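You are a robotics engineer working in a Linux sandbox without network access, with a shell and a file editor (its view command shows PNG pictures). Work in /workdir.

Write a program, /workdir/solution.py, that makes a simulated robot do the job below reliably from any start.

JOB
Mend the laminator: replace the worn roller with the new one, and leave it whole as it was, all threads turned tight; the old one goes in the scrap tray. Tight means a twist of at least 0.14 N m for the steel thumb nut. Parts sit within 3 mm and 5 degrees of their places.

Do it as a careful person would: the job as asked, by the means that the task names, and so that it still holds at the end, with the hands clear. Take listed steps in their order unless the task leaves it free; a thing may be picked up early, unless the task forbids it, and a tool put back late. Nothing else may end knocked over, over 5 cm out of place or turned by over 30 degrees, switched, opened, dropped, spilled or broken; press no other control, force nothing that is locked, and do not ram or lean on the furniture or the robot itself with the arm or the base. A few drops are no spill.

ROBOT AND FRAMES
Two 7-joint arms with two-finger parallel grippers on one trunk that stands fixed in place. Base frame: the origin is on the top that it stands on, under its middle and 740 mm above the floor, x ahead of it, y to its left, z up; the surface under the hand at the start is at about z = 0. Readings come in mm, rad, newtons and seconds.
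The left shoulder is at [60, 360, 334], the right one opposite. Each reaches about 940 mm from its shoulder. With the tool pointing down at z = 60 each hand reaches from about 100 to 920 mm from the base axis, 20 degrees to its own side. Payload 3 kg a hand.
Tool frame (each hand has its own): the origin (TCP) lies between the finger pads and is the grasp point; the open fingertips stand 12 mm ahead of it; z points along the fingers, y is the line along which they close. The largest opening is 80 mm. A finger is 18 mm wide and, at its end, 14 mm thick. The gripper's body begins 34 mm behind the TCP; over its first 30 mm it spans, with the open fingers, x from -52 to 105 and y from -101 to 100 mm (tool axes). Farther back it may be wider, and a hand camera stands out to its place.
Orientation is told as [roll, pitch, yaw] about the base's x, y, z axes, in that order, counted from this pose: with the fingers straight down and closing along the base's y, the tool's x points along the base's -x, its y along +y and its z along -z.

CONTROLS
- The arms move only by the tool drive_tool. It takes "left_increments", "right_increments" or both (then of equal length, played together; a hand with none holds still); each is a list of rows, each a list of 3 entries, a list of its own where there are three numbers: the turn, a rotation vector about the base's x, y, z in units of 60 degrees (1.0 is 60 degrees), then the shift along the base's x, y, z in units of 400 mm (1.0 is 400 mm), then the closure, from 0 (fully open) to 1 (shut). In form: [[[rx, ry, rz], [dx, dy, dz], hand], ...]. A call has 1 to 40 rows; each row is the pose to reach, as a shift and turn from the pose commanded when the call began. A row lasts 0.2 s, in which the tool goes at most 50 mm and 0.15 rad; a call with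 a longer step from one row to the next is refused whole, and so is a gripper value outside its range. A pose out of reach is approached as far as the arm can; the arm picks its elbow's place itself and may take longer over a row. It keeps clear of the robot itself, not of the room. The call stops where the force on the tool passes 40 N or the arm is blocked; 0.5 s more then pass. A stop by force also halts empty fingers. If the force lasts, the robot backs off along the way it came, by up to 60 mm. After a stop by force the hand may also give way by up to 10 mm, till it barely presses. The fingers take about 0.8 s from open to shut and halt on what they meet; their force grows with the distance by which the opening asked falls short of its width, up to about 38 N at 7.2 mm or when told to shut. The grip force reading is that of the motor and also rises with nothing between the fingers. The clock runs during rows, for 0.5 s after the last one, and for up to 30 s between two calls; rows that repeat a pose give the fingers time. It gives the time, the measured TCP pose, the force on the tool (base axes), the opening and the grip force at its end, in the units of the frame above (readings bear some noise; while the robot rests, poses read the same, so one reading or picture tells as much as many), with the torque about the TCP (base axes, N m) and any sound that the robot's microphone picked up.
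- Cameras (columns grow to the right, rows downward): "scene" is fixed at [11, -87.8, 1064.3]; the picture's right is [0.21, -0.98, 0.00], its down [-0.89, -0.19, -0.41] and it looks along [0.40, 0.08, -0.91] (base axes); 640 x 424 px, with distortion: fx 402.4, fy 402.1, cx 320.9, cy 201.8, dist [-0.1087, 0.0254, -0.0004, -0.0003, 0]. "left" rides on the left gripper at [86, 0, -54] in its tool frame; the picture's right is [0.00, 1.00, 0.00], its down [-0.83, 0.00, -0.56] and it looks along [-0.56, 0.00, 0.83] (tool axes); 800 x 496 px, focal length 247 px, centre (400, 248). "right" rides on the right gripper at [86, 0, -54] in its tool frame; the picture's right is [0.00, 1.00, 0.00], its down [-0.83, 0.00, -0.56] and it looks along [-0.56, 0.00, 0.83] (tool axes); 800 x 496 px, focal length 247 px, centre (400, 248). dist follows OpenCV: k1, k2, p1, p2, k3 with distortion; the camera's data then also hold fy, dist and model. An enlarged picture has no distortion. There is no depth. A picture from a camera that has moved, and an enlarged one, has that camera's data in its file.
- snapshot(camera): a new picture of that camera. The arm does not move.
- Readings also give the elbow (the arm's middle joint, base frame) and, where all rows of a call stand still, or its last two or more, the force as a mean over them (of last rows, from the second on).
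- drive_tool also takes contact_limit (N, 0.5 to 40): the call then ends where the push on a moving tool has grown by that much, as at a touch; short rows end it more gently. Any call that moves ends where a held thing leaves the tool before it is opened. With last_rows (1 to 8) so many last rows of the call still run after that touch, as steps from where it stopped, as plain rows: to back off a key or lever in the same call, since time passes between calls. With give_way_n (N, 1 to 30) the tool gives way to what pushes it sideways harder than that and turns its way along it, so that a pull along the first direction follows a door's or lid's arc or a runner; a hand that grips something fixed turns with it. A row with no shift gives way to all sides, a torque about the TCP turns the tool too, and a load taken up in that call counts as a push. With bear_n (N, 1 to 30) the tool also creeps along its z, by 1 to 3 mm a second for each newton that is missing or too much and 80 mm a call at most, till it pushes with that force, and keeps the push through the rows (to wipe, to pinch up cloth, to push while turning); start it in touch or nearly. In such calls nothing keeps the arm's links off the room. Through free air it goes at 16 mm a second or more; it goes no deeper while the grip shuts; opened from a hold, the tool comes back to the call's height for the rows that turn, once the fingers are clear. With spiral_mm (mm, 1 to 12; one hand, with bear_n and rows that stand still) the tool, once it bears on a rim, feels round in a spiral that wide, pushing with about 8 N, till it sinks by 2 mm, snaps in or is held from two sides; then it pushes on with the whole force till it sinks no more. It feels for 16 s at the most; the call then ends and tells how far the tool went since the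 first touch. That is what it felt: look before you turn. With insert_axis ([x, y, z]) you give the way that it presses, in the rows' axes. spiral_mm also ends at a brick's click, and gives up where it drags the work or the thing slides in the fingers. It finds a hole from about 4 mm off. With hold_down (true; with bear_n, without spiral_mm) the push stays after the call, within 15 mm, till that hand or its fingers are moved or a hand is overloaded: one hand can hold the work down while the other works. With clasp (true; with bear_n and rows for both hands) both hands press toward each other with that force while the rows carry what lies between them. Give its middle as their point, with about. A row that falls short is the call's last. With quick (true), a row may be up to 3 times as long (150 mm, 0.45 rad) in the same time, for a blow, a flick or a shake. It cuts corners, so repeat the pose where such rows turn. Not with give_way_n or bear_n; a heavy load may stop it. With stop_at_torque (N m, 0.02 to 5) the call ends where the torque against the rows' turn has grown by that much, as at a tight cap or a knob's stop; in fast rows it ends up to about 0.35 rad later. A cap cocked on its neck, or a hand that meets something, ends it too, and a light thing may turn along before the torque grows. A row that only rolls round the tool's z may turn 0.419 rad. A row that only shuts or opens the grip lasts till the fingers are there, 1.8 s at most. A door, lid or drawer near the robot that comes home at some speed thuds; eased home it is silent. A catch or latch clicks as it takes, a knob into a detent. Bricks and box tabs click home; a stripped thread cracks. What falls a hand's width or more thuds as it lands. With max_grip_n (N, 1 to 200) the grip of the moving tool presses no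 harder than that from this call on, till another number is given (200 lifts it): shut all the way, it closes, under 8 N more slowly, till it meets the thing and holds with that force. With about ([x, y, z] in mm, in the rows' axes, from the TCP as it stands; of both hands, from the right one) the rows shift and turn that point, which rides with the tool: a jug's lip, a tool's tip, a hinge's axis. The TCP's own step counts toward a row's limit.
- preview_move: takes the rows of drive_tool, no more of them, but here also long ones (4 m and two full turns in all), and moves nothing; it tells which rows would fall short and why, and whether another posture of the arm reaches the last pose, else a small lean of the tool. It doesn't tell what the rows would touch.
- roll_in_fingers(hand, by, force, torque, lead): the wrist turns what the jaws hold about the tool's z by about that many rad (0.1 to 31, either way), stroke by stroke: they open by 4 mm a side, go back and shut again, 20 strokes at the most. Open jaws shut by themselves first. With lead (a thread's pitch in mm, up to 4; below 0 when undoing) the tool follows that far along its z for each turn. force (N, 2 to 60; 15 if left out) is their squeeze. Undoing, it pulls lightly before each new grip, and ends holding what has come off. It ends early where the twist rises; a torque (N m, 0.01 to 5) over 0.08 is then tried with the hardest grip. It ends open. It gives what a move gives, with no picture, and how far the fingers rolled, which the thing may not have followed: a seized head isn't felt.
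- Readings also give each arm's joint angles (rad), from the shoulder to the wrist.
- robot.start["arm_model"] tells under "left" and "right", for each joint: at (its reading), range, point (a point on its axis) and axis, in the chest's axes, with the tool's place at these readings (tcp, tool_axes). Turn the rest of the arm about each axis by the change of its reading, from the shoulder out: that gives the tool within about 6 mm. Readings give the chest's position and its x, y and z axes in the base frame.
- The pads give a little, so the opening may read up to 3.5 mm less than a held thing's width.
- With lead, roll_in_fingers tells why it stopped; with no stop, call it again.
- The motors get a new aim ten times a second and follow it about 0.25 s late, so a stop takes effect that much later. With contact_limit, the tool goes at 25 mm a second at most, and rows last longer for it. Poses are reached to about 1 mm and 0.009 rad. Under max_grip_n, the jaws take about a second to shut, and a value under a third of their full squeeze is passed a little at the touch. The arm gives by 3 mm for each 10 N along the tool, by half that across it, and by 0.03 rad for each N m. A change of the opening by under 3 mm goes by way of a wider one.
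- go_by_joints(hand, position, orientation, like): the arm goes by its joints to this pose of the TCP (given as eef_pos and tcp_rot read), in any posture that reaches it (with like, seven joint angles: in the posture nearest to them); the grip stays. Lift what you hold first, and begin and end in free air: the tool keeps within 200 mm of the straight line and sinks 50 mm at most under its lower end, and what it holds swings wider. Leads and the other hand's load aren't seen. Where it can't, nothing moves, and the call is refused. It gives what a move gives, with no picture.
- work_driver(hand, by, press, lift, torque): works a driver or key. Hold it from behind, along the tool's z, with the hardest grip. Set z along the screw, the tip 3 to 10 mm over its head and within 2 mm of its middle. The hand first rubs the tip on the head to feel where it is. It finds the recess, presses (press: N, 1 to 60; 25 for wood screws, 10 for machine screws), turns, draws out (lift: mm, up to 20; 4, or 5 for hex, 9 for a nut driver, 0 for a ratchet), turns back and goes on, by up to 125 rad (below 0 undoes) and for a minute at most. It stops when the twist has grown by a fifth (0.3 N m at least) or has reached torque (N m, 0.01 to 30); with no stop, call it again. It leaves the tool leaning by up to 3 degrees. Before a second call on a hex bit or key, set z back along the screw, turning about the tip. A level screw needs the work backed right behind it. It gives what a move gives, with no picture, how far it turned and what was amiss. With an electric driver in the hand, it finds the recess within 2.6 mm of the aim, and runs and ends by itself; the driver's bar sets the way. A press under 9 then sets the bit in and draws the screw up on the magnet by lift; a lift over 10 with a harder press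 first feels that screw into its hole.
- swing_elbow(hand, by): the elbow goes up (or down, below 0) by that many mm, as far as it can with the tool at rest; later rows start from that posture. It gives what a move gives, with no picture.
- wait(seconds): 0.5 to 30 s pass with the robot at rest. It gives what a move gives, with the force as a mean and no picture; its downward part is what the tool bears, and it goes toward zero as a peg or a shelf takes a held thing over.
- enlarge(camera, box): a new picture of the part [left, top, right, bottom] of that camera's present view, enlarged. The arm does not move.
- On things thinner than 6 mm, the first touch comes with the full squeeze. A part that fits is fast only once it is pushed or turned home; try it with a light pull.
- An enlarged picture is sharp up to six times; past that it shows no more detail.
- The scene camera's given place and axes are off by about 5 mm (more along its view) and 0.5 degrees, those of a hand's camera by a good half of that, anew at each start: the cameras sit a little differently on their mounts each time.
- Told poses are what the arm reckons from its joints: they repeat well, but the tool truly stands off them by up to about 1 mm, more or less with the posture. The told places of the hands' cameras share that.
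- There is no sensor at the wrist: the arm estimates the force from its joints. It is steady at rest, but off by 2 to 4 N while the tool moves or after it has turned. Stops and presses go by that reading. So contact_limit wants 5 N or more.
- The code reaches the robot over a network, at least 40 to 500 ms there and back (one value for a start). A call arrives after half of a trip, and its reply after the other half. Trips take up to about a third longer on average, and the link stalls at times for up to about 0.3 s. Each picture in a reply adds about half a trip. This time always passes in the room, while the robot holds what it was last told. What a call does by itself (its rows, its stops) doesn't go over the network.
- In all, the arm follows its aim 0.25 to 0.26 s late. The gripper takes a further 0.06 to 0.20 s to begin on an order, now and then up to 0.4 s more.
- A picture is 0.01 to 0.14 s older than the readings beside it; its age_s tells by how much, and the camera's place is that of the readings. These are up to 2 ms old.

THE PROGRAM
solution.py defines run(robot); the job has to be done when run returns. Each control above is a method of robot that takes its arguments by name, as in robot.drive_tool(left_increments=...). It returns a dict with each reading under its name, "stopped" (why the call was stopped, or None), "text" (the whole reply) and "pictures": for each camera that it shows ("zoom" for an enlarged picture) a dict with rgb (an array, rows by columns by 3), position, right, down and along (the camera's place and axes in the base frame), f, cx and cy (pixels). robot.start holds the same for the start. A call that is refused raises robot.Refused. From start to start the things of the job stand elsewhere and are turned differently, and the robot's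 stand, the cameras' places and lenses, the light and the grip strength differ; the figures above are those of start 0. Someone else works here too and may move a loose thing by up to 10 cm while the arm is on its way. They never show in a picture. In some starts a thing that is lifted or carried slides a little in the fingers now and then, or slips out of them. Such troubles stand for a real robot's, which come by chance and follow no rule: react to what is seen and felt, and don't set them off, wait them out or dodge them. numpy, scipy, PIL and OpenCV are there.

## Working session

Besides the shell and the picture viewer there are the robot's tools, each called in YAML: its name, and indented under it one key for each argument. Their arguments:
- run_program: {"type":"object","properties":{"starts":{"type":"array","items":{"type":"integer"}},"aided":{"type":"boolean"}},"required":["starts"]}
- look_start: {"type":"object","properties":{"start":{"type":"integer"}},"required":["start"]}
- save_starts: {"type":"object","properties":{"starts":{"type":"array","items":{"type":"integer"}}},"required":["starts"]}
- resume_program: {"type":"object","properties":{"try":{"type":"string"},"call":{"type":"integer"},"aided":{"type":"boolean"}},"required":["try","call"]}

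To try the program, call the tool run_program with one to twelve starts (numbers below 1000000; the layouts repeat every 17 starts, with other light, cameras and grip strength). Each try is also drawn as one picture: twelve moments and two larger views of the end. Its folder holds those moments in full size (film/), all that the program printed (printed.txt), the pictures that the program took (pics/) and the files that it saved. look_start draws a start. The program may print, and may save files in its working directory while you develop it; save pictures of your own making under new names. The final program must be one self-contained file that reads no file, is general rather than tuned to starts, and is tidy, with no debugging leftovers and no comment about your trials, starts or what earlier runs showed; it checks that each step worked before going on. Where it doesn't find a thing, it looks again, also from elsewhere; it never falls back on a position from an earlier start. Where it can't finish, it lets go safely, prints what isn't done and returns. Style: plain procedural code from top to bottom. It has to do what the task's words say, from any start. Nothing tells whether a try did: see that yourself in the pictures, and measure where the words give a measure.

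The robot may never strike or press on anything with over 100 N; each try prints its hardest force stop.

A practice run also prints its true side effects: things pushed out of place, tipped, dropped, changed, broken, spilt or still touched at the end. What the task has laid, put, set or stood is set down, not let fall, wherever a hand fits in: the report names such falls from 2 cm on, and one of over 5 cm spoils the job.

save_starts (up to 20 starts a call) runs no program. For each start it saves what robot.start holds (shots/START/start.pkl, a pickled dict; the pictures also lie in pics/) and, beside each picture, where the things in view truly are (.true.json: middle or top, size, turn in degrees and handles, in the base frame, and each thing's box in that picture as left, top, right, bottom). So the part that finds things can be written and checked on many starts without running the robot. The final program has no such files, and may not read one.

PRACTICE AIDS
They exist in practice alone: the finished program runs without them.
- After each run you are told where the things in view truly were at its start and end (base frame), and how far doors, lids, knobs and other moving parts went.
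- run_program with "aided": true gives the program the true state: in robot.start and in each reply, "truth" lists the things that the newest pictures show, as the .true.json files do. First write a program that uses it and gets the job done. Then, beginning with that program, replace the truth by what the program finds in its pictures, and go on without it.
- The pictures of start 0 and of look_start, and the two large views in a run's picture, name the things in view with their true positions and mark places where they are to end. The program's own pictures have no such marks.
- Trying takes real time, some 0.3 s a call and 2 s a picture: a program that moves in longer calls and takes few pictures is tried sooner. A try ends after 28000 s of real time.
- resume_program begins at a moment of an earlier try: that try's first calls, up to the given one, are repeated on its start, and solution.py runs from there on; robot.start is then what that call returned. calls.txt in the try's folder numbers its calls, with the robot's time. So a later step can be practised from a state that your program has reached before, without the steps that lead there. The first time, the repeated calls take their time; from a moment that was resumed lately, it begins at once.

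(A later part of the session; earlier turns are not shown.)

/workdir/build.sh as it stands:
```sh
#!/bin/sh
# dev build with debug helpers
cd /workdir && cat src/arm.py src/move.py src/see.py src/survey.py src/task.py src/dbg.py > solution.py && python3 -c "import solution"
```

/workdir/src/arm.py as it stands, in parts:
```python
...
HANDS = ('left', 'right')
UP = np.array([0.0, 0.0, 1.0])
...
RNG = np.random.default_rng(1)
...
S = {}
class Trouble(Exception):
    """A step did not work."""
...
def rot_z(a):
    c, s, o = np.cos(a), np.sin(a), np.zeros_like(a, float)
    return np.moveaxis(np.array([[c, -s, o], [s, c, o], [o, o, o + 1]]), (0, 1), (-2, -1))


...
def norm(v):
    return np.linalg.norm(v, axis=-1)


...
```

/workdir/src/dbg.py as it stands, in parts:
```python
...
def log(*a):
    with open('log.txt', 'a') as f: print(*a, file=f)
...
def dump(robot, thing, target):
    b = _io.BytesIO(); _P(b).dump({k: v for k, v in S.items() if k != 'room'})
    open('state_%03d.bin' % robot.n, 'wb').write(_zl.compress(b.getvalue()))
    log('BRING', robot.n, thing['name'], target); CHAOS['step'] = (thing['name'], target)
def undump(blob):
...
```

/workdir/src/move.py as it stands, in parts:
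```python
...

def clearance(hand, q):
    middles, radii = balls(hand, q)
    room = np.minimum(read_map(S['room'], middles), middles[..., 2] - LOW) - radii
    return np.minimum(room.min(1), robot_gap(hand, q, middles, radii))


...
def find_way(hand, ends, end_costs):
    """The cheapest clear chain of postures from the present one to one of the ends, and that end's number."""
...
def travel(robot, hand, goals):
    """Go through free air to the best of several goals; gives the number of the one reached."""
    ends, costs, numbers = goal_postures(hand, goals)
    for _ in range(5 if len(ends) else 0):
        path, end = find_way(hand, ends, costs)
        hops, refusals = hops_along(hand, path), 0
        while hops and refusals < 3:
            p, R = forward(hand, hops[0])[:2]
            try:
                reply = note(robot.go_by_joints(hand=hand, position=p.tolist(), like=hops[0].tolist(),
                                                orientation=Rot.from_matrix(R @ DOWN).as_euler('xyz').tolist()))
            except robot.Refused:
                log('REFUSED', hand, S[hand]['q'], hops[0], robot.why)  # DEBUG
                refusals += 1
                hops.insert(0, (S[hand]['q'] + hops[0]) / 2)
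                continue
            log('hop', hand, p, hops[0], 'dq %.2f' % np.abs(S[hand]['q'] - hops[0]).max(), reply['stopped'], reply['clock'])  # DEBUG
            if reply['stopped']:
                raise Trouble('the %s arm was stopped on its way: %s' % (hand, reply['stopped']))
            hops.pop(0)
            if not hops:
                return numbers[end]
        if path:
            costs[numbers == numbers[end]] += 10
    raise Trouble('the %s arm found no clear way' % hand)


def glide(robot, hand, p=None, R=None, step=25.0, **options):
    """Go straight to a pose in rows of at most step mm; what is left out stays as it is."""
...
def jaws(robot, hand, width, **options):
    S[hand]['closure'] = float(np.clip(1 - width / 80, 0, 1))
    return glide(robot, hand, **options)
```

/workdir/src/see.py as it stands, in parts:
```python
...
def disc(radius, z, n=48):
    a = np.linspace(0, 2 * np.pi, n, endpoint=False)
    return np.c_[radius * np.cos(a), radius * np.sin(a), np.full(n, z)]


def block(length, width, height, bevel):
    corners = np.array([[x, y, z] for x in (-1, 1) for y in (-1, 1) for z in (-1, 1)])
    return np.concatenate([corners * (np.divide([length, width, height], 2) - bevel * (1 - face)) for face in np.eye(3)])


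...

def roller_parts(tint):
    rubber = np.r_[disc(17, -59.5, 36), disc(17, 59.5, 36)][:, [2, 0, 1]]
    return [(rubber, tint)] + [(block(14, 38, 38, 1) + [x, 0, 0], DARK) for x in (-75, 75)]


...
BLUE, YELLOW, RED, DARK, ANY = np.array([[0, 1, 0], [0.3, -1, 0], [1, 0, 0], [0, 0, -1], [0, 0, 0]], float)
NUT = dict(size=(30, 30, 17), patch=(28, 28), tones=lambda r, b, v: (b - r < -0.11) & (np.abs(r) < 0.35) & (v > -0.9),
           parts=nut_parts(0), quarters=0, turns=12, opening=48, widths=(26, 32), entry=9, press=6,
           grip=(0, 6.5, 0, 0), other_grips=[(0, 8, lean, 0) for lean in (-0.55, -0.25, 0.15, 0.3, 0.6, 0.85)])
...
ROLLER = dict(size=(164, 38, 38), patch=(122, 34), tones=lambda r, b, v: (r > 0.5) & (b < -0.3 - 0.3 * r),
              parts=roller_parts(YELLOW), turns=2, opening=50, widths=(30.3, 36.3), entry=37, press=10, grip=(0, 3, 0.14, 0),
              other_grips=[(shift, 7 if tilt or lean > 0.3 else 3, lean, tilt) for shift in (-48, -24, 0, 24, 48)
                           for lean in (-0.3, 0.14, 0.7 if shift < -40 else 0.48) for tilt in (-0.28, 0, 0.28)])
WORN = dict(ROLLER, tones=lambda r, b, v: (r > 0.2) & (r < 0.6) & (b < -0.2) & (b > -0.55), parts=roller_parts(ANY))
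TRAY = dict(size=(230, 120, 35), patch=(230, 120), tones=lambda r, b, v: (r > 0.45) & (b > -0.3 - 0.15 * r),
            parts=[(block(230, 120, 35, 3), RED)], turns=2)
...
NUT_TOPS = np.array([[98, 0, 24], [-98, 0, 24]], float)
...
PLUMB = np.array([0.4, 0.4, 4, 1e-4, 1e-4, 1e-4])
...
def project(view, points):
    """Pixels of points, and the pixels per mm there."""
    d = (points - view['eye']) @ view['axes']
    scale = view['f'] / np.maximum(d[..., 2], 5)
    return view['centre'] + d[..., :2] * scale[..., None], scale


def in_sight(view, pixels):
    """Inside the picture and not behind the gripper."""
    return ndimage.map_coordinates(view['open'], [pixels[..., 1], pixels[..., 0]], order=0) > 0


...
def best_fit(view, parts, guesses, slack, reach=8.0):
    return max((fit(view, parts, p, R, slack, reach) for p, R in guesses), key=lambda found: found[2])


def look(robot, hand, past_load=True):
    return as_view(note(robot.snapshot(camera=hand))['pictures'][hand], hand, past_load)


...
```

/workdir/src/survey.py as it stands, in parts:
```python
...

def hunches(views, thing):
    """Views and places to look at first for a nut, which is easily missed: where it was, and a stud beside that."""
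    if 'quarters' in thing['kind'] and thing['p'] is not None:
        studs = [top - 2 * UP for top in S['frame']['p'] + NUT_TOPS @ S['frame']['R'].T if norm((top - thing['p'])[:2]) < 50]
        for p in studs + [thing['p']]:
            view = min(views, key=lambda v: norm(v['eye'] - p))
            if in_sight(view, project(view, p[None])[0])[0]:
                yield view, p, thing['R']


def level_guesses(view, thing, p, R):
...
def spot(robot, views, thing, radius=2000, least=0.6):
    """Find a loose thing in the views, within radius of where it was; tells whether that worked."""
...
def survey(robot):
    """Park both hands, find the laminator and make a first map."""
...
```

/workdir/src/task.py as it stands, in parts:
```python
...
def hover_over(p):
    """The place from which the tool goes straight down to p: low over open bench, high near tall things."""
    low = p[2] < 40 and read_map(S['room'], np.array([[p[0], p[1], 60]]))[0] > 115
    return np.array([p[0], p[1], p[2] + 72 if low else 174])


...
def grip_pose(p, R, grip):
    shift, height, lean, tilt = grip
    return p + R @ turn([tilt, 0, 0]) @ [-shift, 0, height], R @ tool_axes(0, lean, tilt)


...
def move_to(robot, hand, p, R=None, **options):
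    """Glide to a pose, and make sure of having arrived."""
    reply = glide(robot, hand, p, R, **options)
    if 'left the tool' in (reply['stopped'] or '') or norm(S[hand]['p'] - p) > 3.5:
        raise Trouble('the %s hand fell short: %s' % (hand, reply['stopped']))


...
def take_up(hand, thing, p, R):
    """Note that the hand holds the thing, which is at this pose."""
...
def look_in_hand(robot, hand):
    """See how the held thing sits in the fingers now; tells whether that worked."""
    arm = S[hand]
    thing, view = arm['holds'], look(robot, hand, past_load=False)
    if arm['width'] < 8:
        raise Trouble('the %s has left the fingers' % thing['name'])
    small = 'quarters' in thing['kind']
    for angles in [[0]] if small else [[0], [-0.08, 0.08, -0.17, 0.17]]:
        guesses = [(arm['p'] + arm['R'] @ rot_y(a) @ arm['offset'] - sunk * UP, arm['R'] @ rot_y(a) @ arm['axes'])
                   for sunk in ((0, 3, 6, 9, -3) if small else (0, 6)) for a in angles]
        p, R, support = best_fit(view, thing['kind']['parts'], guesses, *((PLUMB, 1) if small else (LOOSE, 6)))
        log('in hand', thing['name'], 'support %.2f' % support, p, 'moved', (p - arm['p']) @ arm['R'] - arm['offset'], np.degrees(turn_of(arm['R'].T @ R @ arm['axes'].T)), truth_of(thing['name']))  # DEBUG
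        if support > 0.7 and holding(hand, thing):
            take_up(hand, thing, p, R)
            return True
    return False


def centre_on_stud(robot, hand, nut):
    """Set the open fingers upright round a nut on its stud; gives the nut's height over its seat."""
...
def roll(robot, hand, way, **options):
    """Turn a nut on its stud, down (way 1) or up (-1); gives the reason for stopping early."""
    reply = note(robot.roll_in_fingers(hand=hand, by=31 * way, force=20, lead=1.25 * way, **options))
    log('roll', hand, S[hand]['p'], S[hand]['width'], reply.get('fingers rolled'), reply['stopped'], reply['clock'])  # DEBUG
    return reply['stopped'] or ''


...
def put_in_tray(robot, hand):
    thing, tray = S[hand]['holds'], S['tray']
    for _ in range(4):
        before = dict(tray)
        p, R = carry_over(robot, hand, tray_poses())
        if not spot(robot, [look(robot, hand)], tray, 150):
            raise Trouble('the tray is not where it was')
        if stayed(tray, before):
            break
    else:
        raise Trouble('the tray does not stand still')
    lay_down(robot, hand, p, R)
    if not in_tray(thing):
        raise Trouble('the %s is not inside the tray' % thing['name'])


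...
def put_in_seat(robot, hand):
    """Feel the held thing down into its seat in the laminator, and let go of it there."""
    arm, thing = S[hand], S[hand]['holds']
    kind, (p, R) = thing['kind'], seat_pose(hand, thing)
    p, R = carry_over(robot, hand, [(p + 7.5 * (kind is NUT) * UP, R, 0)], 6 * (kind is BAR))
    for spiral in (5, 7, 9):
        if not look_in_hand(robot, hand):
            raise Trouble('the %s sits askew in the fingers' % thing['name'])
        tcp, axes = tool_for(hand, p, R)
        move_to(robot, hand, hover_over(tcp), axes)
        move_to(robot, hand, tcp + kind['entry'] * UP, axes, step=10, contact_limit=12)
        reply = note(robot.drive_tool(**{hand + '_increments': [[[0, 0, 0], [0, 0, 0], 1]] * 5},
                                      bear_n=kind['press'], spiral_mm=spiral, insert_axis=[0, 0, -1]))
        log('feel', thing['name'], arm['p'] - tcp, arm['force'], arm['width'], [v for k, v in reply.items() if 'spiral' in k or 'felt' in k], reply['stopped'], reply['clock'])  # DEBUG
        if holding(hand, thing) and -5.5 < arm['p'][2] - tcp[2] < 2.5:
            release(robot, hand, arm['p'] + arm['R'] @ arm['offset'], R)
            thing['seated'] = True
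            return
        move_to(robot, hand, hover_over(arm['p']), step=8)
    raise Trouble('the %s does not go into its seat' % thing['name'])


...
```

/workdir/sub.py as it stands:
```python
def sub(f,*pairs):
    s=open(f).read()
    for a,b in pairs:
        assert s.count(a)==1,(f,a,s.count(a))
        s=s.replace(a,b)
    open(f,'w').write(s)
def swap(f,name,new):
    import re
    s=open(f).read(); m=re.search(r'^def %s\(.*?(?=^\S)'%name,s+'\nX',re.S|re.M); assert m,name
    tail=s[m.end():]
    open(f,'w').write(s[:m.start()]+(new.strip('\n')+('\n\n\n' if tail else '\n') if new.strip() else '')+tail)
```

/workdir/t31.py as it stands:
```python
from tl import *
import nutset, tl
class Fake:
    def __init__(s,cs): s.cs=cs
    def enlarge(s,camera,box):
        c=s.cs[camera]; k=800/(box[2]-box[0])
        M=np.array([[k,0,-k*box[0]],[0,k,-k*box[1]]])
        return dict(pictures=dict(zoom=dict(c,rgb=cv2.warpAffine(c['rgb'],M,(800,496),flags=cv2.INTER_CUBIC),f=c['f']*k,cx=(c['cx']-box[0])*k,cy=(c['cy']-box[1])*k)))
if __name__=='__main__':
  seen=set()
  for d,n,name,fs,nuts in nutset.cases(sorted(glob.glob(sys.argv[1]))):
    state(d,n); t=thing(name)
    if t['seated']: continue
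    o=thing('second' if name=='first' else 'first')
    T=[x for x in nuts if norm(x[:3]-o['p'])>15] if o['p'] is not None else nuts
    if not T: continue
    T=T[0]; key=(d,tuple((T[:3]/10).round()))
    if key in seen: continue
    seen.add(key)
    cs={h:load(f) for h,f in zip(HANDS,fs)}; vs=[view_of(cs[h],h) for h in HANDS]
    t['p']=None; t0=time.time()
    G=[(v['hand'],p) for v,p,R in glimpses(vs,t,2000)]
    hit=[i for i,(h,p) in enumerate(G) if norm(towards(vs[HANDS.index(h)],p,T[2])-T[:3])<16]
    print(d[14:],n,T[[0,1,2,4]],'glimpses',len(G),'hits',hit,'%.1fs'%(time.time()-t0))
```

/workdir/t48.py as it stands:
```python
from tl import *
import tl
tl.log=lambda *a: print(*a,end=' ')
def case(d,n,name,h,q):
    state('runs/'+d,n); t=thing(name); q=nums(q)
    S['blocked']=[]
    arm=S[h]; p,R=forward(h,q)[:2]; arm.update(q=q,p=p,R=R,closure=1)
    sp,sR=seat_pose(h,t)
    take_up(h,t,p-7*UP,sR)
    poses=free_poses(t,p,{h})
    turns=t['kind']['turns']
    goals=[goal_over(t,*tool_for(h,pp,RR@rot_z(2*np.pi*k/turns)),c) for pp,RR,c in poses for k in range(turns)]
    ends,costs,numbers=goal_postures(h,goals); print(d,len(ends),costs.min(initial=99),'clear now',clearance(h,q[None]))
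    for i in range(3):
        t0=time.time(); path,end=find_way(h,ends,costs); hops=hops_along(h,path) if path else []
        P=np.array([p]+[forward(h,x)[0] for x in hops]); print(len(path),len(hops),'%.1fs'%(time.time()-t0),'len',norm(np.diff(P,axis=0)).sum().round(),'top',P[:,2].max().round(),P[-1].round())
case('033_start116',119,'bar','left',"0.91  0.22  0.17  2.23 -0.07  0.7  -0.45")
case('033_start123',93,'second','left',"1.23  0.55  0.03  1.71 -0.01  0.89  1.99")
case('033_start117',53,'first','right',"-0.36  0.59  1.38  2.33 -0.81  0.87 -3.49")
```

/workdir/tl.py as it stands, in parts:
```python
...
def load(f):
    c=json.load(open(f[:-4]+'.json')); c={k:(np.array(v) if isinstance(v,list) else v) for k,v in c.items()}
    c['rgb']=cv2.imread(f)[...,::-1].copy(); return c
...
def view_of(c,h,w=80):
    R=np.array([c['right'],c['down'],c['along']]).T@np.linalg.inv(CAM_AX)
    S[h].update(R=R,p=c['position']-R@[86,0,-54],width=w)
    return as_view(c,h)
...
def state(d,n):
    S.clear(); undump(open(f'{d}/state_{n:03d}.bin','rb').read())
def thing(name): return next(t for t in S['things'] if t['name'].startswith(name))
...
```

```bash
cd /workdir; cat > e9.py <<'E'
from sub import *
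swap('src/see.py','roller_parts','''def roller_parts(tint, depth=38):
    """The rubber and the two bearing blocks, of which only so much from the top down is taken."""
    rubber = np.r_[disc(17, -59.5, 36), disc(17, 59.5, 36)][:, [2, 0, 1]]
    return [(rubber, tint)] + [(block(14, 38, depth, 1) + [x, 0, 19 - depth / 2], DARK) for x in (-75, 75)]
''')
sub('src/see.py',
("""              parts=roller_parts(YELLOW), turns=2, opening=50, widths=(30.3, 36.3), entry=37, press=10, grip=(0, 3, 0.14, 0),
""","""              parts=roller_parts(YELLOW), held_parts=roller_parts(YELLOW, 3),
              turns=2, opening=50, widths=(30.3, 36.3), entry=37, press=10, grip=(0, 3, 0.14, 0),
"""),
("""(b < -0.2) & (b > -0.55), parts=roller_parts(ANY))""","""(b < -0.2) & (b > -0.55),
            parts=roller_parts(ANY), held_parts=roller_parts(ANY, 3))"""))
sub('src/task.py',
("""    small = 'quarters' in thing['kind']
""","""    small, parts = 'quarters' in thing['kind'], thing['kind'].get('held_parts', thing['kind']['parts'])
"""),
("best_fit(view, thing['kind']['parts'], guesses, *((PLUMB, 1) if small","best_fit(view, parts, guesses, *((PLUMB, 1) if small"),
("if not spot(robot, [look(robot, hand)], tray, 150):","if not spot(robot, [look(robot, either) for either in HANDS], tray, 150):"),
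("        move_to(robot, hand, hover_over(arm['p']), step=8)\n    raise Trouble('the %s does not go","        glide(robot, hand, hover_over(arm['p']), step=8)\n    raise Trouble('the %s does not go"))
swap('src/survey.py','hunches','''def hunches(views, thing):
    """Views and places to look at first for a nut or the tray, which are easily missed: a stud nearby, and its last place."""
    if thing['p'] is None or thing['kind']['patch'] not in (NUT['patch'], TRAY['patch']):
        return
    tops = S['frame']['p'] + NUT_TOPS @ S['frame']['R'].T
    for p in [top - 2 * UP for top in tops if norm((top - thing['p'])[:2]) < 50] + [thing['p']]:
        view = min(views, key=lambda v: norm(v['eye'] - p))
        if thing['kind'] is TRAY or in_sight(view, project(view, p[None])[0])[0]:
            yield view, p, thing['R']
''')
E
python3 e9.py && ./build.sh; grep -n "641.5" runs/033_start113/calls.txt; cat mk.py; cat > t51.py <<'E'
from tl import *
from t31 import Fake
import tl
tl.log=lambda *a: print(*a)
d='runs/033_start121'; state(d,170); c=load(d+'/pics/210_right.png'); h='right'; arm=S[h]
v=view_of(c,h,33.3); w=thing('worn'); tcp,ax=grip_pose(np.zeros(3),np.eye(3),WORN['grip']); off=-tcp@ax
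take_up(h,w,arm['p']+arm['R']@off,arm['R']@ax.T); v=view_of(c,h,33.3)
t=S['tray']; p0=t['p'].copy()
print(spot(Fake({h:c}),[v],t,150),t['p'])
for dd in (15,30,60):
  for ax in (0,1):
    t['p']=p0+dd*t['R'][:,ax]; print(dd,ax,spot(Fake({h:c}),[v],t,150),t['p']-p0)
E
python3 t51.py
```

```text
104:104 641.5 s roll_in_fingers
# usage: mk.py run_dir call [code]: solution.py that goes on from that dumped state
import sys,base64,subprocess,io as _io,zlib as _zl
from tl import _P
from tl import *
d,n=sys.argv[1],int(sys.argv[2]); l=next(x for x in brings(d) if int(x[1])==n)
state2(d,n)
b=_io.BytesIO(); _P(b).dump({k:v for k,v in S.items() if k!='room'}); blob=base64.b64encode(_zl.compress(b.getvalue())).decode()
subprocess.run(['./build.sh'],check=True)
code=sys.argv[3] if len(sys.argv)>3 else "bring(robot, T(%r), %r); print('Done.')"%(l[2],l[-1])
open('solution.py','a').write(f'''
def run(robot):
    robot = spy(robot); undump(_b64.b64decode({blob!r})); note(robot.wait(seconds=0.5))
    T = lambda name: next(t for t in S['things'] if t['name'].startswith(name))
    try:
'''+''.join('        '+c+'\n' for c in code.split('\n'))+'''    except Trouble as t: print('STOP', t)
''')
print('built',l)
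level tray support 0.84 None [249.   175.45  17.5 ] 15.9 |T 
True [249.   175.45  17.5 ]
level tray support 0.89 None [249.32 175.    17.5 ] 15.7 |T 
15 0 True [ 1.56 -1.32  0.  ]
level tray support 0.76 None [249.72 175.57  17.5 ] 15.9 |T 
15 1 True [ 1.97 -0.75  0.  ]
level tray support 0.56 None [264.91 179.43  17.5 ] 15.8 |T 
no spot tray |T 
30 0 False [28.85  8.24  0.  ]
level tray support 0.06 None [245.28 187.09  17.5 ] 15.5 |T 
no spot tray |T 
30 1 False [-8.24 28.85  0.  ]
level tray support 0.63 None [293.82 187.56  17.5 ] 16.0 |T 
60 0 True [46.07 11.24  0.  ]
level tray support 0.00 None [232.26 226.01  17.5 ] 16.0 |T 
no spot tray |T 
60 1 False [-16.49  57.69   0.  ]
```

```bash
cd /workdir; sed -i 's/for either in HANDS\], tray, 150)/for either in HANDS], tray, 150, 0.68)/' src/task.py; python3 mk.py runs/033_start113 86 "h='left'; nut=T('second'); arm=S[h]; arm['closure']=0.4
def lift():
    z=arm['p'][2]; r=glide(robot,h,np.r_[arm['p'][:2],139],step=4,contact_limit=15); ok=arm['p'][2]>136
    if ok: glide(robot,h,np.r_[arm['p'][:2],130],step=2,contact_limit=6)
    jaws(robot,h,48); return ok
for i in range(7):
    z=centre_on_stud(robot,h,nut); jaws(robot,h,0,max_grip_n=200); ok=lift(); print(i,'z %.1f plain'%z,ok)
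    if not ok:
        centre_on_stud(robot,h,nut); glide(robot,h,R=rot_z(-1.6)@arm['R']); jaws(robot,h,0,max_grip_n=200)
        p=arm['p']+3*UP
        for k in range(4):
            glide(robot,h,p,rot_z(0.38)@arm['R'],contact_limit=15); print('   ',arm['p'],arm['force'],arm['q'][6])
        print('  twist',lift())
    centre_on_stud(robot,h,nut)
    if i<6:
        r=note(robot.roll_in_fingers(hand=h,by=-3.2-i*0.5,force=20,lead=-1.25)); print('  roll',r.get('fingers rolled'),r['stopped'],arm['p'],arm['force'],arm['width'])
        if arm['width']<35: glide(robot,h,np.r_[arm['p'][:2],130],step=2,contact_limit=6); jaws(robot,h,48)"
```

```text
built ['BRING', '86', 'second', 'nut', 'bench']
```

resume_program:
  try: "033_start113"
  call: 104
  aided: true

```text
start 113: the program ran to its end; ended at 945 s after 87 calls; force stops 2, the hardest at 40 N; side effects: none; picture: runs/034_start113/film.png
truly, at the start (base frame, mm): roller middle [197.0, -73.0, 19.0], turned 106.0 degrees; pressure bar middle [319.0, -130.0, 101.0], turned -90.0 degrees; steel thumb nut middle [319.0, -32.0, 117.0], turned -90.0 degrees; steel thumb nut middle [319.0, -228.0, 117.0], turned -90.0 degrees; worn roller middle [319.0, -130.0, 75.0], turned -90.0 degrees; scrap top [250.0, 155.0, 4.0], turned -54.0 degrees; leaflet middle [620.0, -61.0, 133.0], turned -97.0 degrees
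truly, at the end (base frame, mm): roller middle [197.0, -73.0, 19.0], turned 106.0 degrees; pressure bar middle [319.0, -130.0, 101.0], turned -90.0 degrees; steel thumb nut middle [432.0, 199.0, 9.0], turned 135.0 degrees; steel thumb nut middle [319.0, -228.0, 124.0], turned 134.0 degrees; worn roller middle [319.0, -130.0, 75.0], turned -90.0 degrees; scrap top [250.0, 155.0, 4.0], turned -54.0 degrees; leaflet middle [620.0, -61.0, 133.0], turned -97.0 degrees; scrap tray middle [250.0, 155.0, 18.0], turned -54.0 degrees
0 z 7.6 plain True
  roll -3.194 None [ 318.1 -229.5  131.3] [0.85 0.53 1.1 ] 46.4
1 z 7.8 plain True
  roll -3.7 None [ 319.1 -226.8  131.2] [ 2.17 -0.17 -2.12] 45.6
2 z 8.0 plain False
    [ 319.2 -228.4  134.4] [ 1.2  0.1 -0.2] -1.436
    [ 317.8 -228.4  133.6] [ 0.4 -0.1  0.2] -1.086
    [ 319.5 -227.9  133.5] [-0.8 -0.5  0.7] -0.737
    [ 319.2 -228.6  133.5] [-0.7 -0.6 -1.8] -0.393
  twist True
  roll -1.745 the force on the tool passed its limit at 40 N (the readings are from after the stop); the commanded pose is now the measured one [ 319.2 -228.2  130.5] [-2.7  0.3  2.8] 29.3
3 z 7.9 plain True
  roll -4.695 None [ 319.3 -228.6  132.4] [ 1.05  0.97 -1.14] 45.6
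4 z 8.0 plain True
  roll -5.201 None [ 320.5 -227.3  129.9] [-1.7  -0.4   1.36] 45.6
5 z 7.8 plain True
  roll -2.461 the force on the tool passed its limit at 40 N (the readings are from after the stop); the commanded pose is now the measured one [ 319.7 -228.3  131.6] [ 0.5  0.2 -0.3] 29.3
6 z 7.8 plain False
    [ 318.7 -229.1  134.4] [0.9 0.8 0.4] 0.154
    [ 319.4 -227.7  133.3] [-3.3 -2.   0.4] 0.497
    [ 319.1 -227.3  133.3] [ 0.6 -3.8  0.2] 0.85
    [ 319.1 -227.6  133.5] [-0.5 -0.5 -1.3] 1.194
  twist True
```

```bash
cd /workdir; cat > e10.py <<'E'
from sub import *
swap('src/task.py','unscrew','''def pull_off(robot, hand):
    """Turn a nut at the end of its thread further back under a light pull; tells whether it came up."""
    arm, p = S[hand], S[hand]['p']
    for _ in range(2):
        glide(robot, hand, p, rot_z(-0.8) @ arm['R'])
        jaws(robot, hand, 0, max_grip_n=200)
        glide(robot, hand, p + 3 * UP, rot_z(0.8) @ arm['R'], contact_limit=15)
        glide(robot, hand, p + 8 * UP, step=4, contact_limit=15)
        if arm['p'][2] > p[2] + 6:
            return True
        jaws(robot, hand, NUT['opening'])
    glide(robot, hand, p)
    return False


def unscrew(robot, hand, nut):
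    """Turn a nut up till it is off its thread and in the fingers."""
    centre_on_stud(robot, hand, nut)
    for _ in range(7):
        if 'come off' in roll(robot, hand, -1) or (centre_on_stud(robot, hand, nut) > 7.3 and pull_off(robot, hand)):
            return
    raise Trouble('the %s does not come off' % nut['name'])
''')
E
python3 e10.py && ./build.sh
```

```text
(no output)
```

run_program:
  starts: [113,115,120,121,123,124,125,126,127,128,129,130]

```text
start 113: the program ran to its end; ended at 1306 s after 347 calls; force stops 0; side effects: none; picture: runs/035_start113/film.png
truly, at the start (base frame, mm): roller middle [197.0, -73.0, 19.0], turned 106.0 degrees; pressure bar middle [319.0, -130.0, 101.0], turned -90.0 degrees; steel thumb nut middle [319.0, -32.0, 117.0], turned -90.0 degrees; steel thumb nut middle [319.0, -228.0, 117.0], turned -90.0 degrees; worn roller middle [319.0, -130.0, 75.0], turned -90.0 degrees; scrap top [250.0, 155.0, 4.0], turned -54.0 degrees; leaflet middle [620.0, -61.0, 133.0], turned -97.0 degrees
truly, at the end (base frame, mm): roller middle [319.0, -131.0, 75.0], turned -90.0 degrees; pressure bar middle [319.0, -129.0, 101.0], turned -90.0 degrees; steel thumb nut middle [319.0, -32.0, 117.0], turned -61.0 degrees; steel thumb nut middle [319.0, -228.0, 117.0], turned 104.0 degrees; worn roller middle [261.0, 141.0, 23.0], turned -53.0 degrees; scrap top [250.0, 155.0, 4.0], turned -54.0 degrees
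Done.

start 115: the program ran to its end; ended at 1217 s after 331 calls; force stops 0; side effects: none; picture: runs/035_start115/film.png
truly, at the start (base frame, mm): roller middle [382.0, -363.0, 19.0], turned -20.0 degrees; pressure bar middle [319.0, -130.0, 101.0], turned -90.0 degrees; steel thumb nut middle [319.0, -32.0, 117.0], turned -90.0 degrees; steel thumb nut middle [319.0, -228.0, 117.0], turned -90.0 degrees; worn roller middle [319.0, -130.0, 75.0], turned -90.0 degrees; scrap top [219.0, 150.0, 4.0], turned -91.0 degrees; leaflet middle [537.0, -66.0, 133.0], turned -75.0 degrees
truly, at the end (base frame, mm): roller middle [319.0, -130.0, 75.0], turned 90.0 degrees; pressure bar middle [319.0, -129.0, 101.0], turned -90.0 degrees; steel thumb nut middle [319.0, -32.0, 117.0], turned 170.0 degrees; steel thumb nut middle [319.0, -228.0, 117.0], turned -76.0 degrees; worn roller middle [216.0, 168.0, 23.0], turned -90.0 degrees; scrap top [219.0, 150.0, 4.0], turned -91.0 degrees
Done.

start 120: the program ran to its end; ended at 1265 s after 366 calls; force stops 1, the hardest at 40 N; side effects: none; picture: runs/035_start120/film.png
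truly, at the start (base frame, mm): roller middle [152.0, 13.0, 19.0], turned 87.0 degrees; pressure bar middle [319.0, 70.0, 101.0], turned -90.0 degrees; steel thumb nut middle [319.0, 168.0, 117.0], turned -90.0 degrees; steel thumb nut middle [319.0, -28.0, 117.0], turned -90.0 degrees; worn roller middle [319.0, 70.0, 75.0], turned -90.0 degrees; scrap top [233.0, 291.0, 4.0], turned -119.0 degrees; leaflet middle [608.0, 91.0, 133.0], turned -107.0 degrees
truly, at the end (base frame, mm): roller middle [319.0, 70.0, 75.0], turned -90.0 degrees; pressure bar middle [318.0, 69.0, 101.0], turned -90.0 degrees; steel thumb nut middle [319.0, 168.0, 117.0], turned -76.0 degrees; steel thumb nut middle [319.0, -28.0, 117.0], turned 119.0 degrees; worn roller middle [245.0, 308.0, 23.0], turned -133.0 degrees; scrap top [234.0, 292.0, 4.0], turned -119.0 degrees
Trying again: the fingers did not get down round the bar
Done.

start 121: the program ran to its end; ended at 1275 s after 354 calls; force stops 0; side effects: none; picture: runs/035_start121/film.png
truly, at the start (base frame, mm): roller middle [162.0, -67.0, 19.0], turned 85.0 degrees; pressure bar middle [319.0, -30.0, 101.0], turned -90.0 degrees; steel thumb nut middle [319.0, 68.0, 117.0], turned -90.0 degrees; steel thumb nut middle [319.0, -128.0, 117.0], turned -90.0 degrees; worn roller middle [319.0, -30.0, 75.0], turned -90.0 degrees; scrap top [249.0, 176.0, 4.0], turned 16.0 degrees; leaflet middle [549.0, 42.0, 133.0], turned -90.0 degrees
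truly, at the end (base frame, mm): roller middle [319.0, -29.0, 75.0], turned 90.0 degrees; pressure bar middle [318.0, -30.0, 101.0], turned -90.0 degrees; steel thumb nut middle [319.0, 68.0, 117.0], turned -137.0 degrees; steel thumb nut middle [319.0, -128.0, 117.0], turned -153.0 degrees; worn roller middle [233.0, 173.0, 23.0], turned 2.0 degrees; scrap top [249.0, 175.0, 4.0], turned 16.0 degrees
Trying again: the right arm was stopped on its way: stopped (right hand): the held thing left the tool; the commanded pose is now the measured one
Done.

start 123: the program ran to its end; ended at 1446 s after 402 calls; force stops 0; side effects: none; picture: runs/035_start123/film.png
truly, at the start (base frame, mm): roller middle [113.0, -184.0, 19.0], turned -59.0 degrees; pressure bar middle [269.0, -180.0, 101.0], turned -90.0 degrees; steel thumb nut middle [269.0, -82.0, 117.0], turned -90.0 degrees; steel thumb nut middle [269.0, -278.0, 117.0], turned -90.0 degrees; worn roller middle [269.0, -180.0, 75.0], turned -90.0 degrees; scrap top [159.0, 122.0, 4.0], turned -91.0 degrees; leaflet middle [479.0, -152.0, 133.0], turned -76.0 degrees
truly, at the end (base frame, mm): roller middle [269.0, -180.0, 75.0], turned 90.0 degrees; pressure bar middle [270.0, -180.0, 101.0], turned -90.0 degrees; steel thumb nut middle [269.0, -82.0, 117.0], turned -44.0 degrees; steel thumb nut middle [269.0, -278.0, 117.0], turned -107.0 degrees; worn roller middle [159.0, 139.0, 23.0], turned 75.0 degrees; scrap top [159.0, 122.0, 4.0], turned -91.0 degrees
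Trying again: the first nut is not between the fingers
Done.

start 124: the program ran to its end; ended at 1216 s after 326 calls; force stops 0; side effects: none; picture: runs/035_start124/film.png
truly, at the start (base frame, mm): roller middle [323.0, -496.0, 19.0], turned 79.0 degrees; pressure bar middle [319.0, -130.0, 101.0], turned -90.0 degrees; steel thumb nut middle [319.0, -32.0, 117.0], turned -90.0 degrees; steel thumb nut middle [319.0, -228.0, 117.0], turned -90.0 degrees; worn roller middle [319.0, -130.0, 75.0], turned -90.0 degrees; scrap top [228.0, 185.0, 4.0], turned -123.0 degrees; leaflet middle [557.0, -131.0, 133.0], turned -94.0 degrees
truly, at the end (base frame, mm): roller middle [319.0, -131.0, 75.0], turned -90.0 degrees; pressure bar middle [319.0, -129.0, 101.0], turned -89.0 degrees; steel thumb nut middle [319.0, -32.0, 117.0], turned -75.0 degrees; steel thumb nut middle [319.0, -228.0, 117.0], turned 43.0 degrees; worn roller middle [218.0, 171.0, 23.0], turned -122.0 degrees; scrap top [228.0, 186.0, 4.0], turned -123.0 degrees
Done.

start 125: the program ran to its end; ended at 1313 s after 379 calls; force stops 0; side effects: none; picture: runs/035_start125/film.png
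truly, at the start (base frame, mm): roller middle [449.0, -271.0, 19.0], turned -38.0 degrees; pressure bar middle [319.0, 20.0, 101.0], turned -90.0 degrees; steel thumb nut middle [319.0, 118.0, 117.0], turned -90.0 degrees; steel thumb nut middle [319.0, -78.0, 117.0], turned -90.0 degrees; worn roller middle [319.0, 20.0, 75.0], turned -90.0 degrees; scrap top [314.0, 338.0, 4.0], turned -81.0 degrees; leaflet middle [583.0, 58.0, 133.0], turned -107.0 degrees; scrap tray middle [314.0, 338.0, 18.0], turned -81.0 degrees
truly, at the end (base frame, mm): roller middle [319.0, 20.0, 75.0], turned 90.0 degrees; pressure bar middle [319.0, 19.0, 101.0], turned -91.0 degrees; steel thumb nut middle [319.0, 118.0, 117.0], turned -86.0 degrees; steel thumb nut middle [319.0, -78.0, 117.0], turned 1.0 degrees; worn roller middle [316.0, 322.0, 23.0], turned 86.0 degrees; scrap top [314.0, 338.0, 4.0], turned -81.0 degrees
Trying again: the right arm found no clear way
Done.

start 126: the program did not end by itself; ended at 296 s after 73 calls; force stops 0; side effects: np nut0 is still touched; picture: runs/035_start126/film.png
truly, at the start (base frame, mm): roller middle [434.0, -286.0, 19.0], turned 51.0 degrees; pressure bar middle [319.0, -30.0, 101.0], turned -90.0 degrees; steel thumb nut middle [319.0, 68.0, 117.0], turned -90.0 degrees; steel thumb nut middle [319.0, -128.0, 117.0], turned -90.0 degrees; worn roller middle [319.0, -30.0, 75.0], turned -90.0 degrees; scrap top [261.0, 275.0, 4.0], turned -78.0 degrees; leaflet middle [526.0, 80.0, 133.0], turned -100.0 degrees
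truly, at the end (base frame, mm): roller middle [434.0, -286.0, 19.0], turned 51.0 degrees; pressure bar middle [319.0, -30.0, 101.0], turned -90.0 degrees; steel thumb nut middle [319.0, 68.0, 167.0], turned -24.0 degrees; steel thumb nut middle [319.0, -128.0, 117.0], turned -90.0 degrees; worn roller middle [319.0, -30.0, 75.0], turned -90.0 degrees; scrap top [261.0, 275.0, 4.0], turned -78.0 degrees; leaflet middle [526.0, 80.0, 133.0], turned -100.0 degrees; scrap tray middle [261.0, 275.0, 18.0], turned -78.0 degrees

start 127: the program ran to its end; ended at 1175 s after 319 calls; force stops 0; side effects: none; picture: runs/035_start127/film.png
truly, at the start (base frame, mm): roller middle [422.0, -224.0, 19.0], turned -130.0 degrees; pressure bar middle [319.0, 70.0, 101.0], turned -90.0 degrees; steel thumb nut middle [319.0, 168.0, 117.0], turned -90.0 degrees; steel thumb nut middle [319.0, -28.0, 117.0], turned -90.0 degrees; worn roller middle [319.0, 70.0, 75.0], turned -90.0 degrees; scrap top [261.0, 347.0, 4.0], turned -93.0 degrees; leaflet middle [524.0, 178.0, 133.0], turned -98.0 degrees; scrap tray middle [261.0, 347.0, 18.0], turned -93.0 degrees
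truly, at the end (base frame, mm): roller middle [319.0, 70.0, 75.0], turned -90.0 degrees; pressure bar middle [319.0, 69.0, 101.0], turned -91.0 degrees; steel thumb nut middle [319.0, 168.0, 117.0], turned -166.0 degrees; steel thumb nut middle [319.0, -28.0, 117.0], turned -76.0 degrees; worn roller middle [259.0, 332.0, 23.0], turned 101.0 degrees; scrap top [261.0, 347.0, 4.0], turned -93.0 degrees
Done.

start 128: the program ran to its end; ended at 1310 s after 391 calls; force stops 0; side effects: none; picture: runs/035_start128/film.png
truly, at the start (base frame, mm): roller middle [228.0, -471.0, 19.0], turned 140.0 degrees; pressure bar middle [319.0, -230.0, 101.0], turned -90.0 degrees; steel thumb nut middle [319.0, -132.0, 117.0], turned -90.0 degrees; steel thumb nut middle [319.0, -328.0, 117.0], turned -90.0 degrees; worn roller middle [319.0, -230.0, 75.0], turned -90.0 degrees; scrap top [240.0, 42.0, 4.0], turned -79.0 degrees; leaflet middle [634.0, -337.0, 133.0], turned -91.0 degrees
truly, at the end (base frame, mm): roller middle [319.0, -230.0, 75.0], turned -90.0 degrees; pressure bar middle [319.0, -229.0, 101.0], turned -91.0 degrees; steel thumb nut middle [319.0, -132.0, 117.0], turned 89.0 degrees; steel thumb nut middle [319.0, -328.0, 117.0], turned 44.0 degrees; worn roller middle [242.0, 21.0, 23.0], turned -79.0 degrees; scrap top [240.0, 42.0, 4.0], turned -79.0 degrees
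Trying again: the left hand fell short: stopped in row 10 (left hand): the held thing left the tool; the commanded pose is now the measured one
Done.

start 129: the program ran to its end; ended at 1263 s after 346 calls; force stops 0; side effects: none; picture: runs/035_start129/film.png
truly, at the start (base frame, mm): roller middle [295.0, -401.0, 19.0], turned -83.0 degrees; pressure bar middle [319.0, -130.0, 101.0], turned -90.0 degrees; steel thumb nut middle [319.0, -32.0, 117.0], turned -90.0 degrees; steel thumb nut middle [319.0, -228.0, 117.0], turned -90.0 degrees; worn roller middle [319.0, -130.0, 75.0], turned -90.0 degrees; leaflet middle [588.0, -259.0, 133.0], turned -78.0 degrees; scrap tray middle [403.0, 151.0, 18.0], turned -90.0 degrees
truly, at the end (base frame, mm): roller middle [319.0, -130.0, 75.0], turned 90.0 degrees; pressure bar middle [320.0, -129.0, 101.0], turned -90.0 degrees; steel thumb nut middle [319.0, -32.0, 117.0], turned 15.0 degrees; steel thumb nut middle [319.0, -228.0, 117.0], turned -166.0 degrees; worn roller middle [404.0, 133.0, 23.0], turned -90.0 degrees; scrap top [404.0, 151.0, 4.0], turned -90.0 degrees
Done.

start 130: the program ran to its end; ended at 1253 s after 344 calls; force stops 0; side effects: none; picture: runs/035_start130/film.png
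truly, at the start (base frame, mm): roller middle [197.0, -73.0, 19.0], turned 106.0 degrees; pressure bar middle [319.0, -130.0, 101.0], turned -90.0 degrees; steel thumb nut middle [319.0, -32.0, 117.0], turned -90.0 degrees; steel thumb nut middle [319.0, -228.0, 117.0], turned -90.0 degrees; worn roller middle [319.0, -130.0, 75.0], turned -90.0 degrees; scrap top [250.0, 155.0, 4.0], turned -54.0 degrees; leaflet middle [620.0, -61.0, 133.0], turned -97.0 degrees; scrap tray middle [250.0, 155.0, 18.0], turned -54.0 degrees
truly, at the end (base frame, mm): roller middle [319.0, -130.0, 75.0], turned -90.0 degrees; pressure bar middle [319.0, -130.0, 101.0], turned -89.0 degrees; steel thumb nut middle [319.0, -32.0, 117.0], turned 104.0 degrees; steel thumb nut middle [319.0, -228.0, 117.0], turned 44.0 degrees; worn roller middle [259.0, 142.0, 23.0], turned -53.0 degrees; scrap top [250.0, 155.0, 4.0], turned -54.0 degrees
Done.
```

```bash
cd /workdir; tail -8 runs/035_start126/log.txt | cut -c1-200; cat runs/035_start126/printed.txt | tail; tail -3 runs/035_start126/calls.txt; ls -la --time-style=full-iso runs/035_start126/ runs/035_start127/log.txt | cut -c30-; grep -B6 "TROUBLE" runs/035_start125/log.txt | cut -c1-200; grep -h "WAY" runs/035*/log.txt | awk '{print $1,$NF}' | sort -k2 -n | uniq -c | tail -22 | tr '\n' ';'
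```

```text
roll right [319.4  67.6 130.2] 44.8 -15.708 None 245.5
pic 68 right w None
on stud support 0.99 [-0.28  0.46  6.77] [-0.34  0.63 13.7 ] |T 
glide right [319.74  66.97 129.77] -> [319.3  67.4 130.1] F [-1.9  0.5  0.1] w 47.9 [-0.17  0.55  1.15  2.35 -0.8   0.73 -3.49] {} None [] 247.7
roll right [319.   67.3 136.7] 28.8 -9.425 it has come off its thread and is still held 292.4
glide right None -> [318.8  67.1 137.3] F [0.34 0.48 0.42] w 28.6 [-0.21  0.56  1.2   2.34 -0.8   0.76 -3.5 ] {'max_grip_n': 200} None [] 293.4
glide right [318.8  67.1 145.3] -> [318.9  67.2 145.3] F [-1.7 -0.7 -1.4] w 28.6 [-0.23  0.55  1.23  2.35 -0.78  0.77 -3.51] {'contact_limit': 15} None [] 294.5
glide right [318.8  67.1 174. ] -> [318.9  67.2 174.1] F [-2.1 -1.4 -2.2] w 28.6 [-0.35  0.59  1.38  2.33 -0.8   0.87 -3.5 ] {} None [] 296.1
71 293.4 s drive_tool
72 294.5 s drive_tool
73 296.1 s drive_tool
5 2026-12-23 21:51:39.395129964 +0000 runs/035_start127/log.txt



 4096 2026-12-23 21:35:38.127173133 +0000 .
 4096 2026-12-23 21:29:30.451189645 +0000 ..
 1558 1970-01-01 00:00:00.000000000 +0000 calls.txt
 4096 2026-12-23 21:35:38.099173135 +0000 film
24336 1970-01-01 00:00:00.000000000 +0000 film.png
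 7889 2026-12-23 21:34:53.227175150 +0000 log.txt
 4096 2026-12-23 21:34:11.591345393 +0000 pics
    0 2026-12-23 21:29:31.032329209 +0000 printed.txt
80012 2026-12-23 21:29:30.463028015 +0000 solution.py
13731 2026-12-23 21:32:00.059182927 +0000 state_054.bin
WAY right 1852 100 2 30761 0
hop right [ 500.31 -263.37  174.  ] [-0.02  0.03  0.21  2.48  0.16  0.76  0.69] dq 0.16 None 690.5
pic 196 right w None
glimpse new roller right score 0.87 [ 538.67 -248.     14.81] 144.0
pic 197 zoom w None right
level new roller support 0.80 None [ 537.37 -247.1    19.  ] 145.5 |T 
TROUBLE the right arm found no clear way 
      8 WAY 40;      1 WAY 42;      5 WAY 43;      2 WAY 44;      3 WAY 45;      5 WAY 46;      3 WAY 47;      2 WAY 48;      2 WAY 49;      3 WAY 50;      2 WAY 52;      1 WAY 56;      1 WAY 60;      1 WAY 75;      1 WAY 79;      1 WAY 81;      1 WAY 84;      1 WAY 94;      1 WAY 96;      1 WAY 99;      1 WAY 121;      1 WAY 217;
```

```bash
cd /workdir; free -m | head -2; cat > t52.py <<'E'
exec(open('t48.py').read().split("case('033")[0])
import resource
print(resource.getrusage(0).ru_maxrss/1e3)
case('035_start126',54,'first','right',"-0.35  0.59  1.38  2.33 -0.8   0.87 -3.5")
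print(resource.getrusage(0).ru_maxrss/1e3)
E
python3 t52.py
```

```text
               total        used        free      shared  buff/cache   available
Mem:            3984         366        3517          13         336        3618
98.392
035_start126 3783 2.1400434457071054 clear now [30.66]
WAY right 658 100 3783 107309 40 6 6 5.8s len 638.0 top 239.0 [ 576. -328.   88.]
WAY right 650 100 3783 107231 46 5 6 6.4s len 617.0 top 260.0 [ 576. -328.   88.]
WAY right 678 100 3783 107702 41 5 5 6.2s len 589.0 top 213.0 [ 576. -328.   88.]
1198.724
```

```bash
cd /workdir; cat > e11.py <<'E'
from sub import *
sub('src/move.py',
("""def clearance(hand, q):
""","""def clearance(hand, q):
    if len(q) > 2000:
        return np.concatenate([clearance(hand, q[k:k + 2000]) for k in range(0, len(q), 2000)])
"""),
("""        path, end = find_way(hand, ends, costs)
""","""        few = np.argsort(costs + RNG.uniform(0, 3, len(costs)))[:600]
        path, end = find_way(hand, ends[few], costs[few])
"""),
("""                return numbers[end]
        if path:
            costs[numbers == numbers[end]] += 10
""","""                return numbers[few[end]]
        costs[numbers == numbers[few[end]] if path else few] += 10
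"""))
sub('src/dbg.py',("log('BRING', robot.n, thing['name'], target);","log('BRING', robot.n, thing['name'], target); log('MEM', __import__('resource').getrusage(0).ru_maxrss // 1000);"))
E
python3 e11.py && ./build.sh; sed -i 's/path,end=find_way(h,ends,costs)/few=np.argsort(costs+RNG.uniform(0,3,len(costs)))[:600]; path,end=find_way(h,ends[few],costs[few])/' t48.py; python3 t52.py; python3 t48.py;  grep -B12 -A3 "TROUBLE" runs/035_start120/log.txt | grep -v "^pic\|glimpse" | cut -c1-240
```

```text
98.508
035_start126 3783 2.1400434457071054 clear now [30.66]
WAY right 871 100 600 31133 47 6 7 1.7s len 627.0 top 232.0 [ 576. -328.   88.]
WAY right 922 100 600 32172 43 5 7 1.5s len 752.0 top 197.0 [ 576. -328.   87.]
WAY right 894 100 600 31568 42 5 6 1.5s len 609.0 top 247.0 [ 576. -328.   87.]
244.428
033_start116 1990 0.7781865526089773 clear now [32.21]
WAY left 709 100 600 28608 57 3 3 1.5s len 520.0 top 196.0 [440. 336.  86.]
WAY left 675 100 600 28150 49 3 3 1.4s len 497.0 top 175.0 [440. 336.  86.]
WAY left 694 100 600 28498 42 2 3 1.3s len 543.0 top 249.0 [440. 336.  86.]
033_start123 2706 1.0505949395196006 clear now [25.66]
WAY left 563 100 600 26513 40 4 5 1.3s len 812.0 top 257.0 [576. 224.  87.]
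WAY left 561 100 600 26479 46 4 4 1.3s len 739.0 top 258.0 [576. 224.  87.]
WAY left 538 100 600 26220 44 4 5 1.5s len 743.0 top 242.0 [576. 224.  87.]
033_start117 2992 1.8755766951535007 clear now [30.76]
WAY right 896 100 600 31500 42 5 6 1.5s len 609.0 top 229.0 [ 504. -328.   88.]
WAY right 866 100 600 31010 44 5 5 1.7s len 756.0 top 232.0 [ 504. -328.   88.]
WAY right 820 100 600 30533 43 5 7 1.6s len 652.0 top 243.0 [ 504. -328.   88.]
level bar support 0.91 None [ 513.79 -326.06    7.  ] -0.1 |T 
STEP bar seat [ inf 0.55] [1.13 0.41] right
WAY right 2201 100 50 37991 0
hop right [ 493.84 -305.95  362.47] [ 0.4  -0.14 -0.27  2.1  -0.    1.53  0.15] dq 0.01 None 766.5
hop right [ 528.39 -310.35  208.77] [ 0.27  0.04 -0.16  2.34  0.02  0.94  0.1 ] dq 0.11 None 768.1
hop right [ 503.79 -326.05   86.4 ] [ 0.14  0.21 -0.05  2.58  0.03  0.35  0.05] dq 0.01 None 769.7
level bar support 0.84 None [ 512.25 -327.55    7.  ] 0.0 |T 
glide right [ 502.25 -327.56   86.4 ] -> [ 501.8 -327.8   86.5] F [0.3 1.  1.2] w 48.0 [ 0.14  0.21 -0.07  2.58  0.04  0.35  0.04] {} None [] 771.5
glide right [ 502.25 -327.56   14.4 ] -> [ 502.2 -327.1   26.4] F [ 0.  -1.2  0.4] w 48.0 [ 0.13  0.4  -0.04  2.55  0.07  0.2   0.02] {'contact_limit': 12} stopped in row 8 (right hand): the force on the tool passed its limit at 40 N (the r
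TROUBLE the fingers did not get down round the bar 
glide right [ 502.2 -327.1   98.4] -> [ 503.  -327.    98.6] F [-0.4  0.4 -1.4] w 48.0 [ 0.15  0.17 -0.07  2.59  0.03  0.38  0.05] {} None [] 777.5
glide right None -> [ 503.  -326.9   98.4] F [-0.99  0.47 -1.71] w 80.0 [ 0.15  0.17 -0.07  2.59  0.03  0.38  0.05] {} None [] 778.7
WAY right 2242 100 66 39085 0
```

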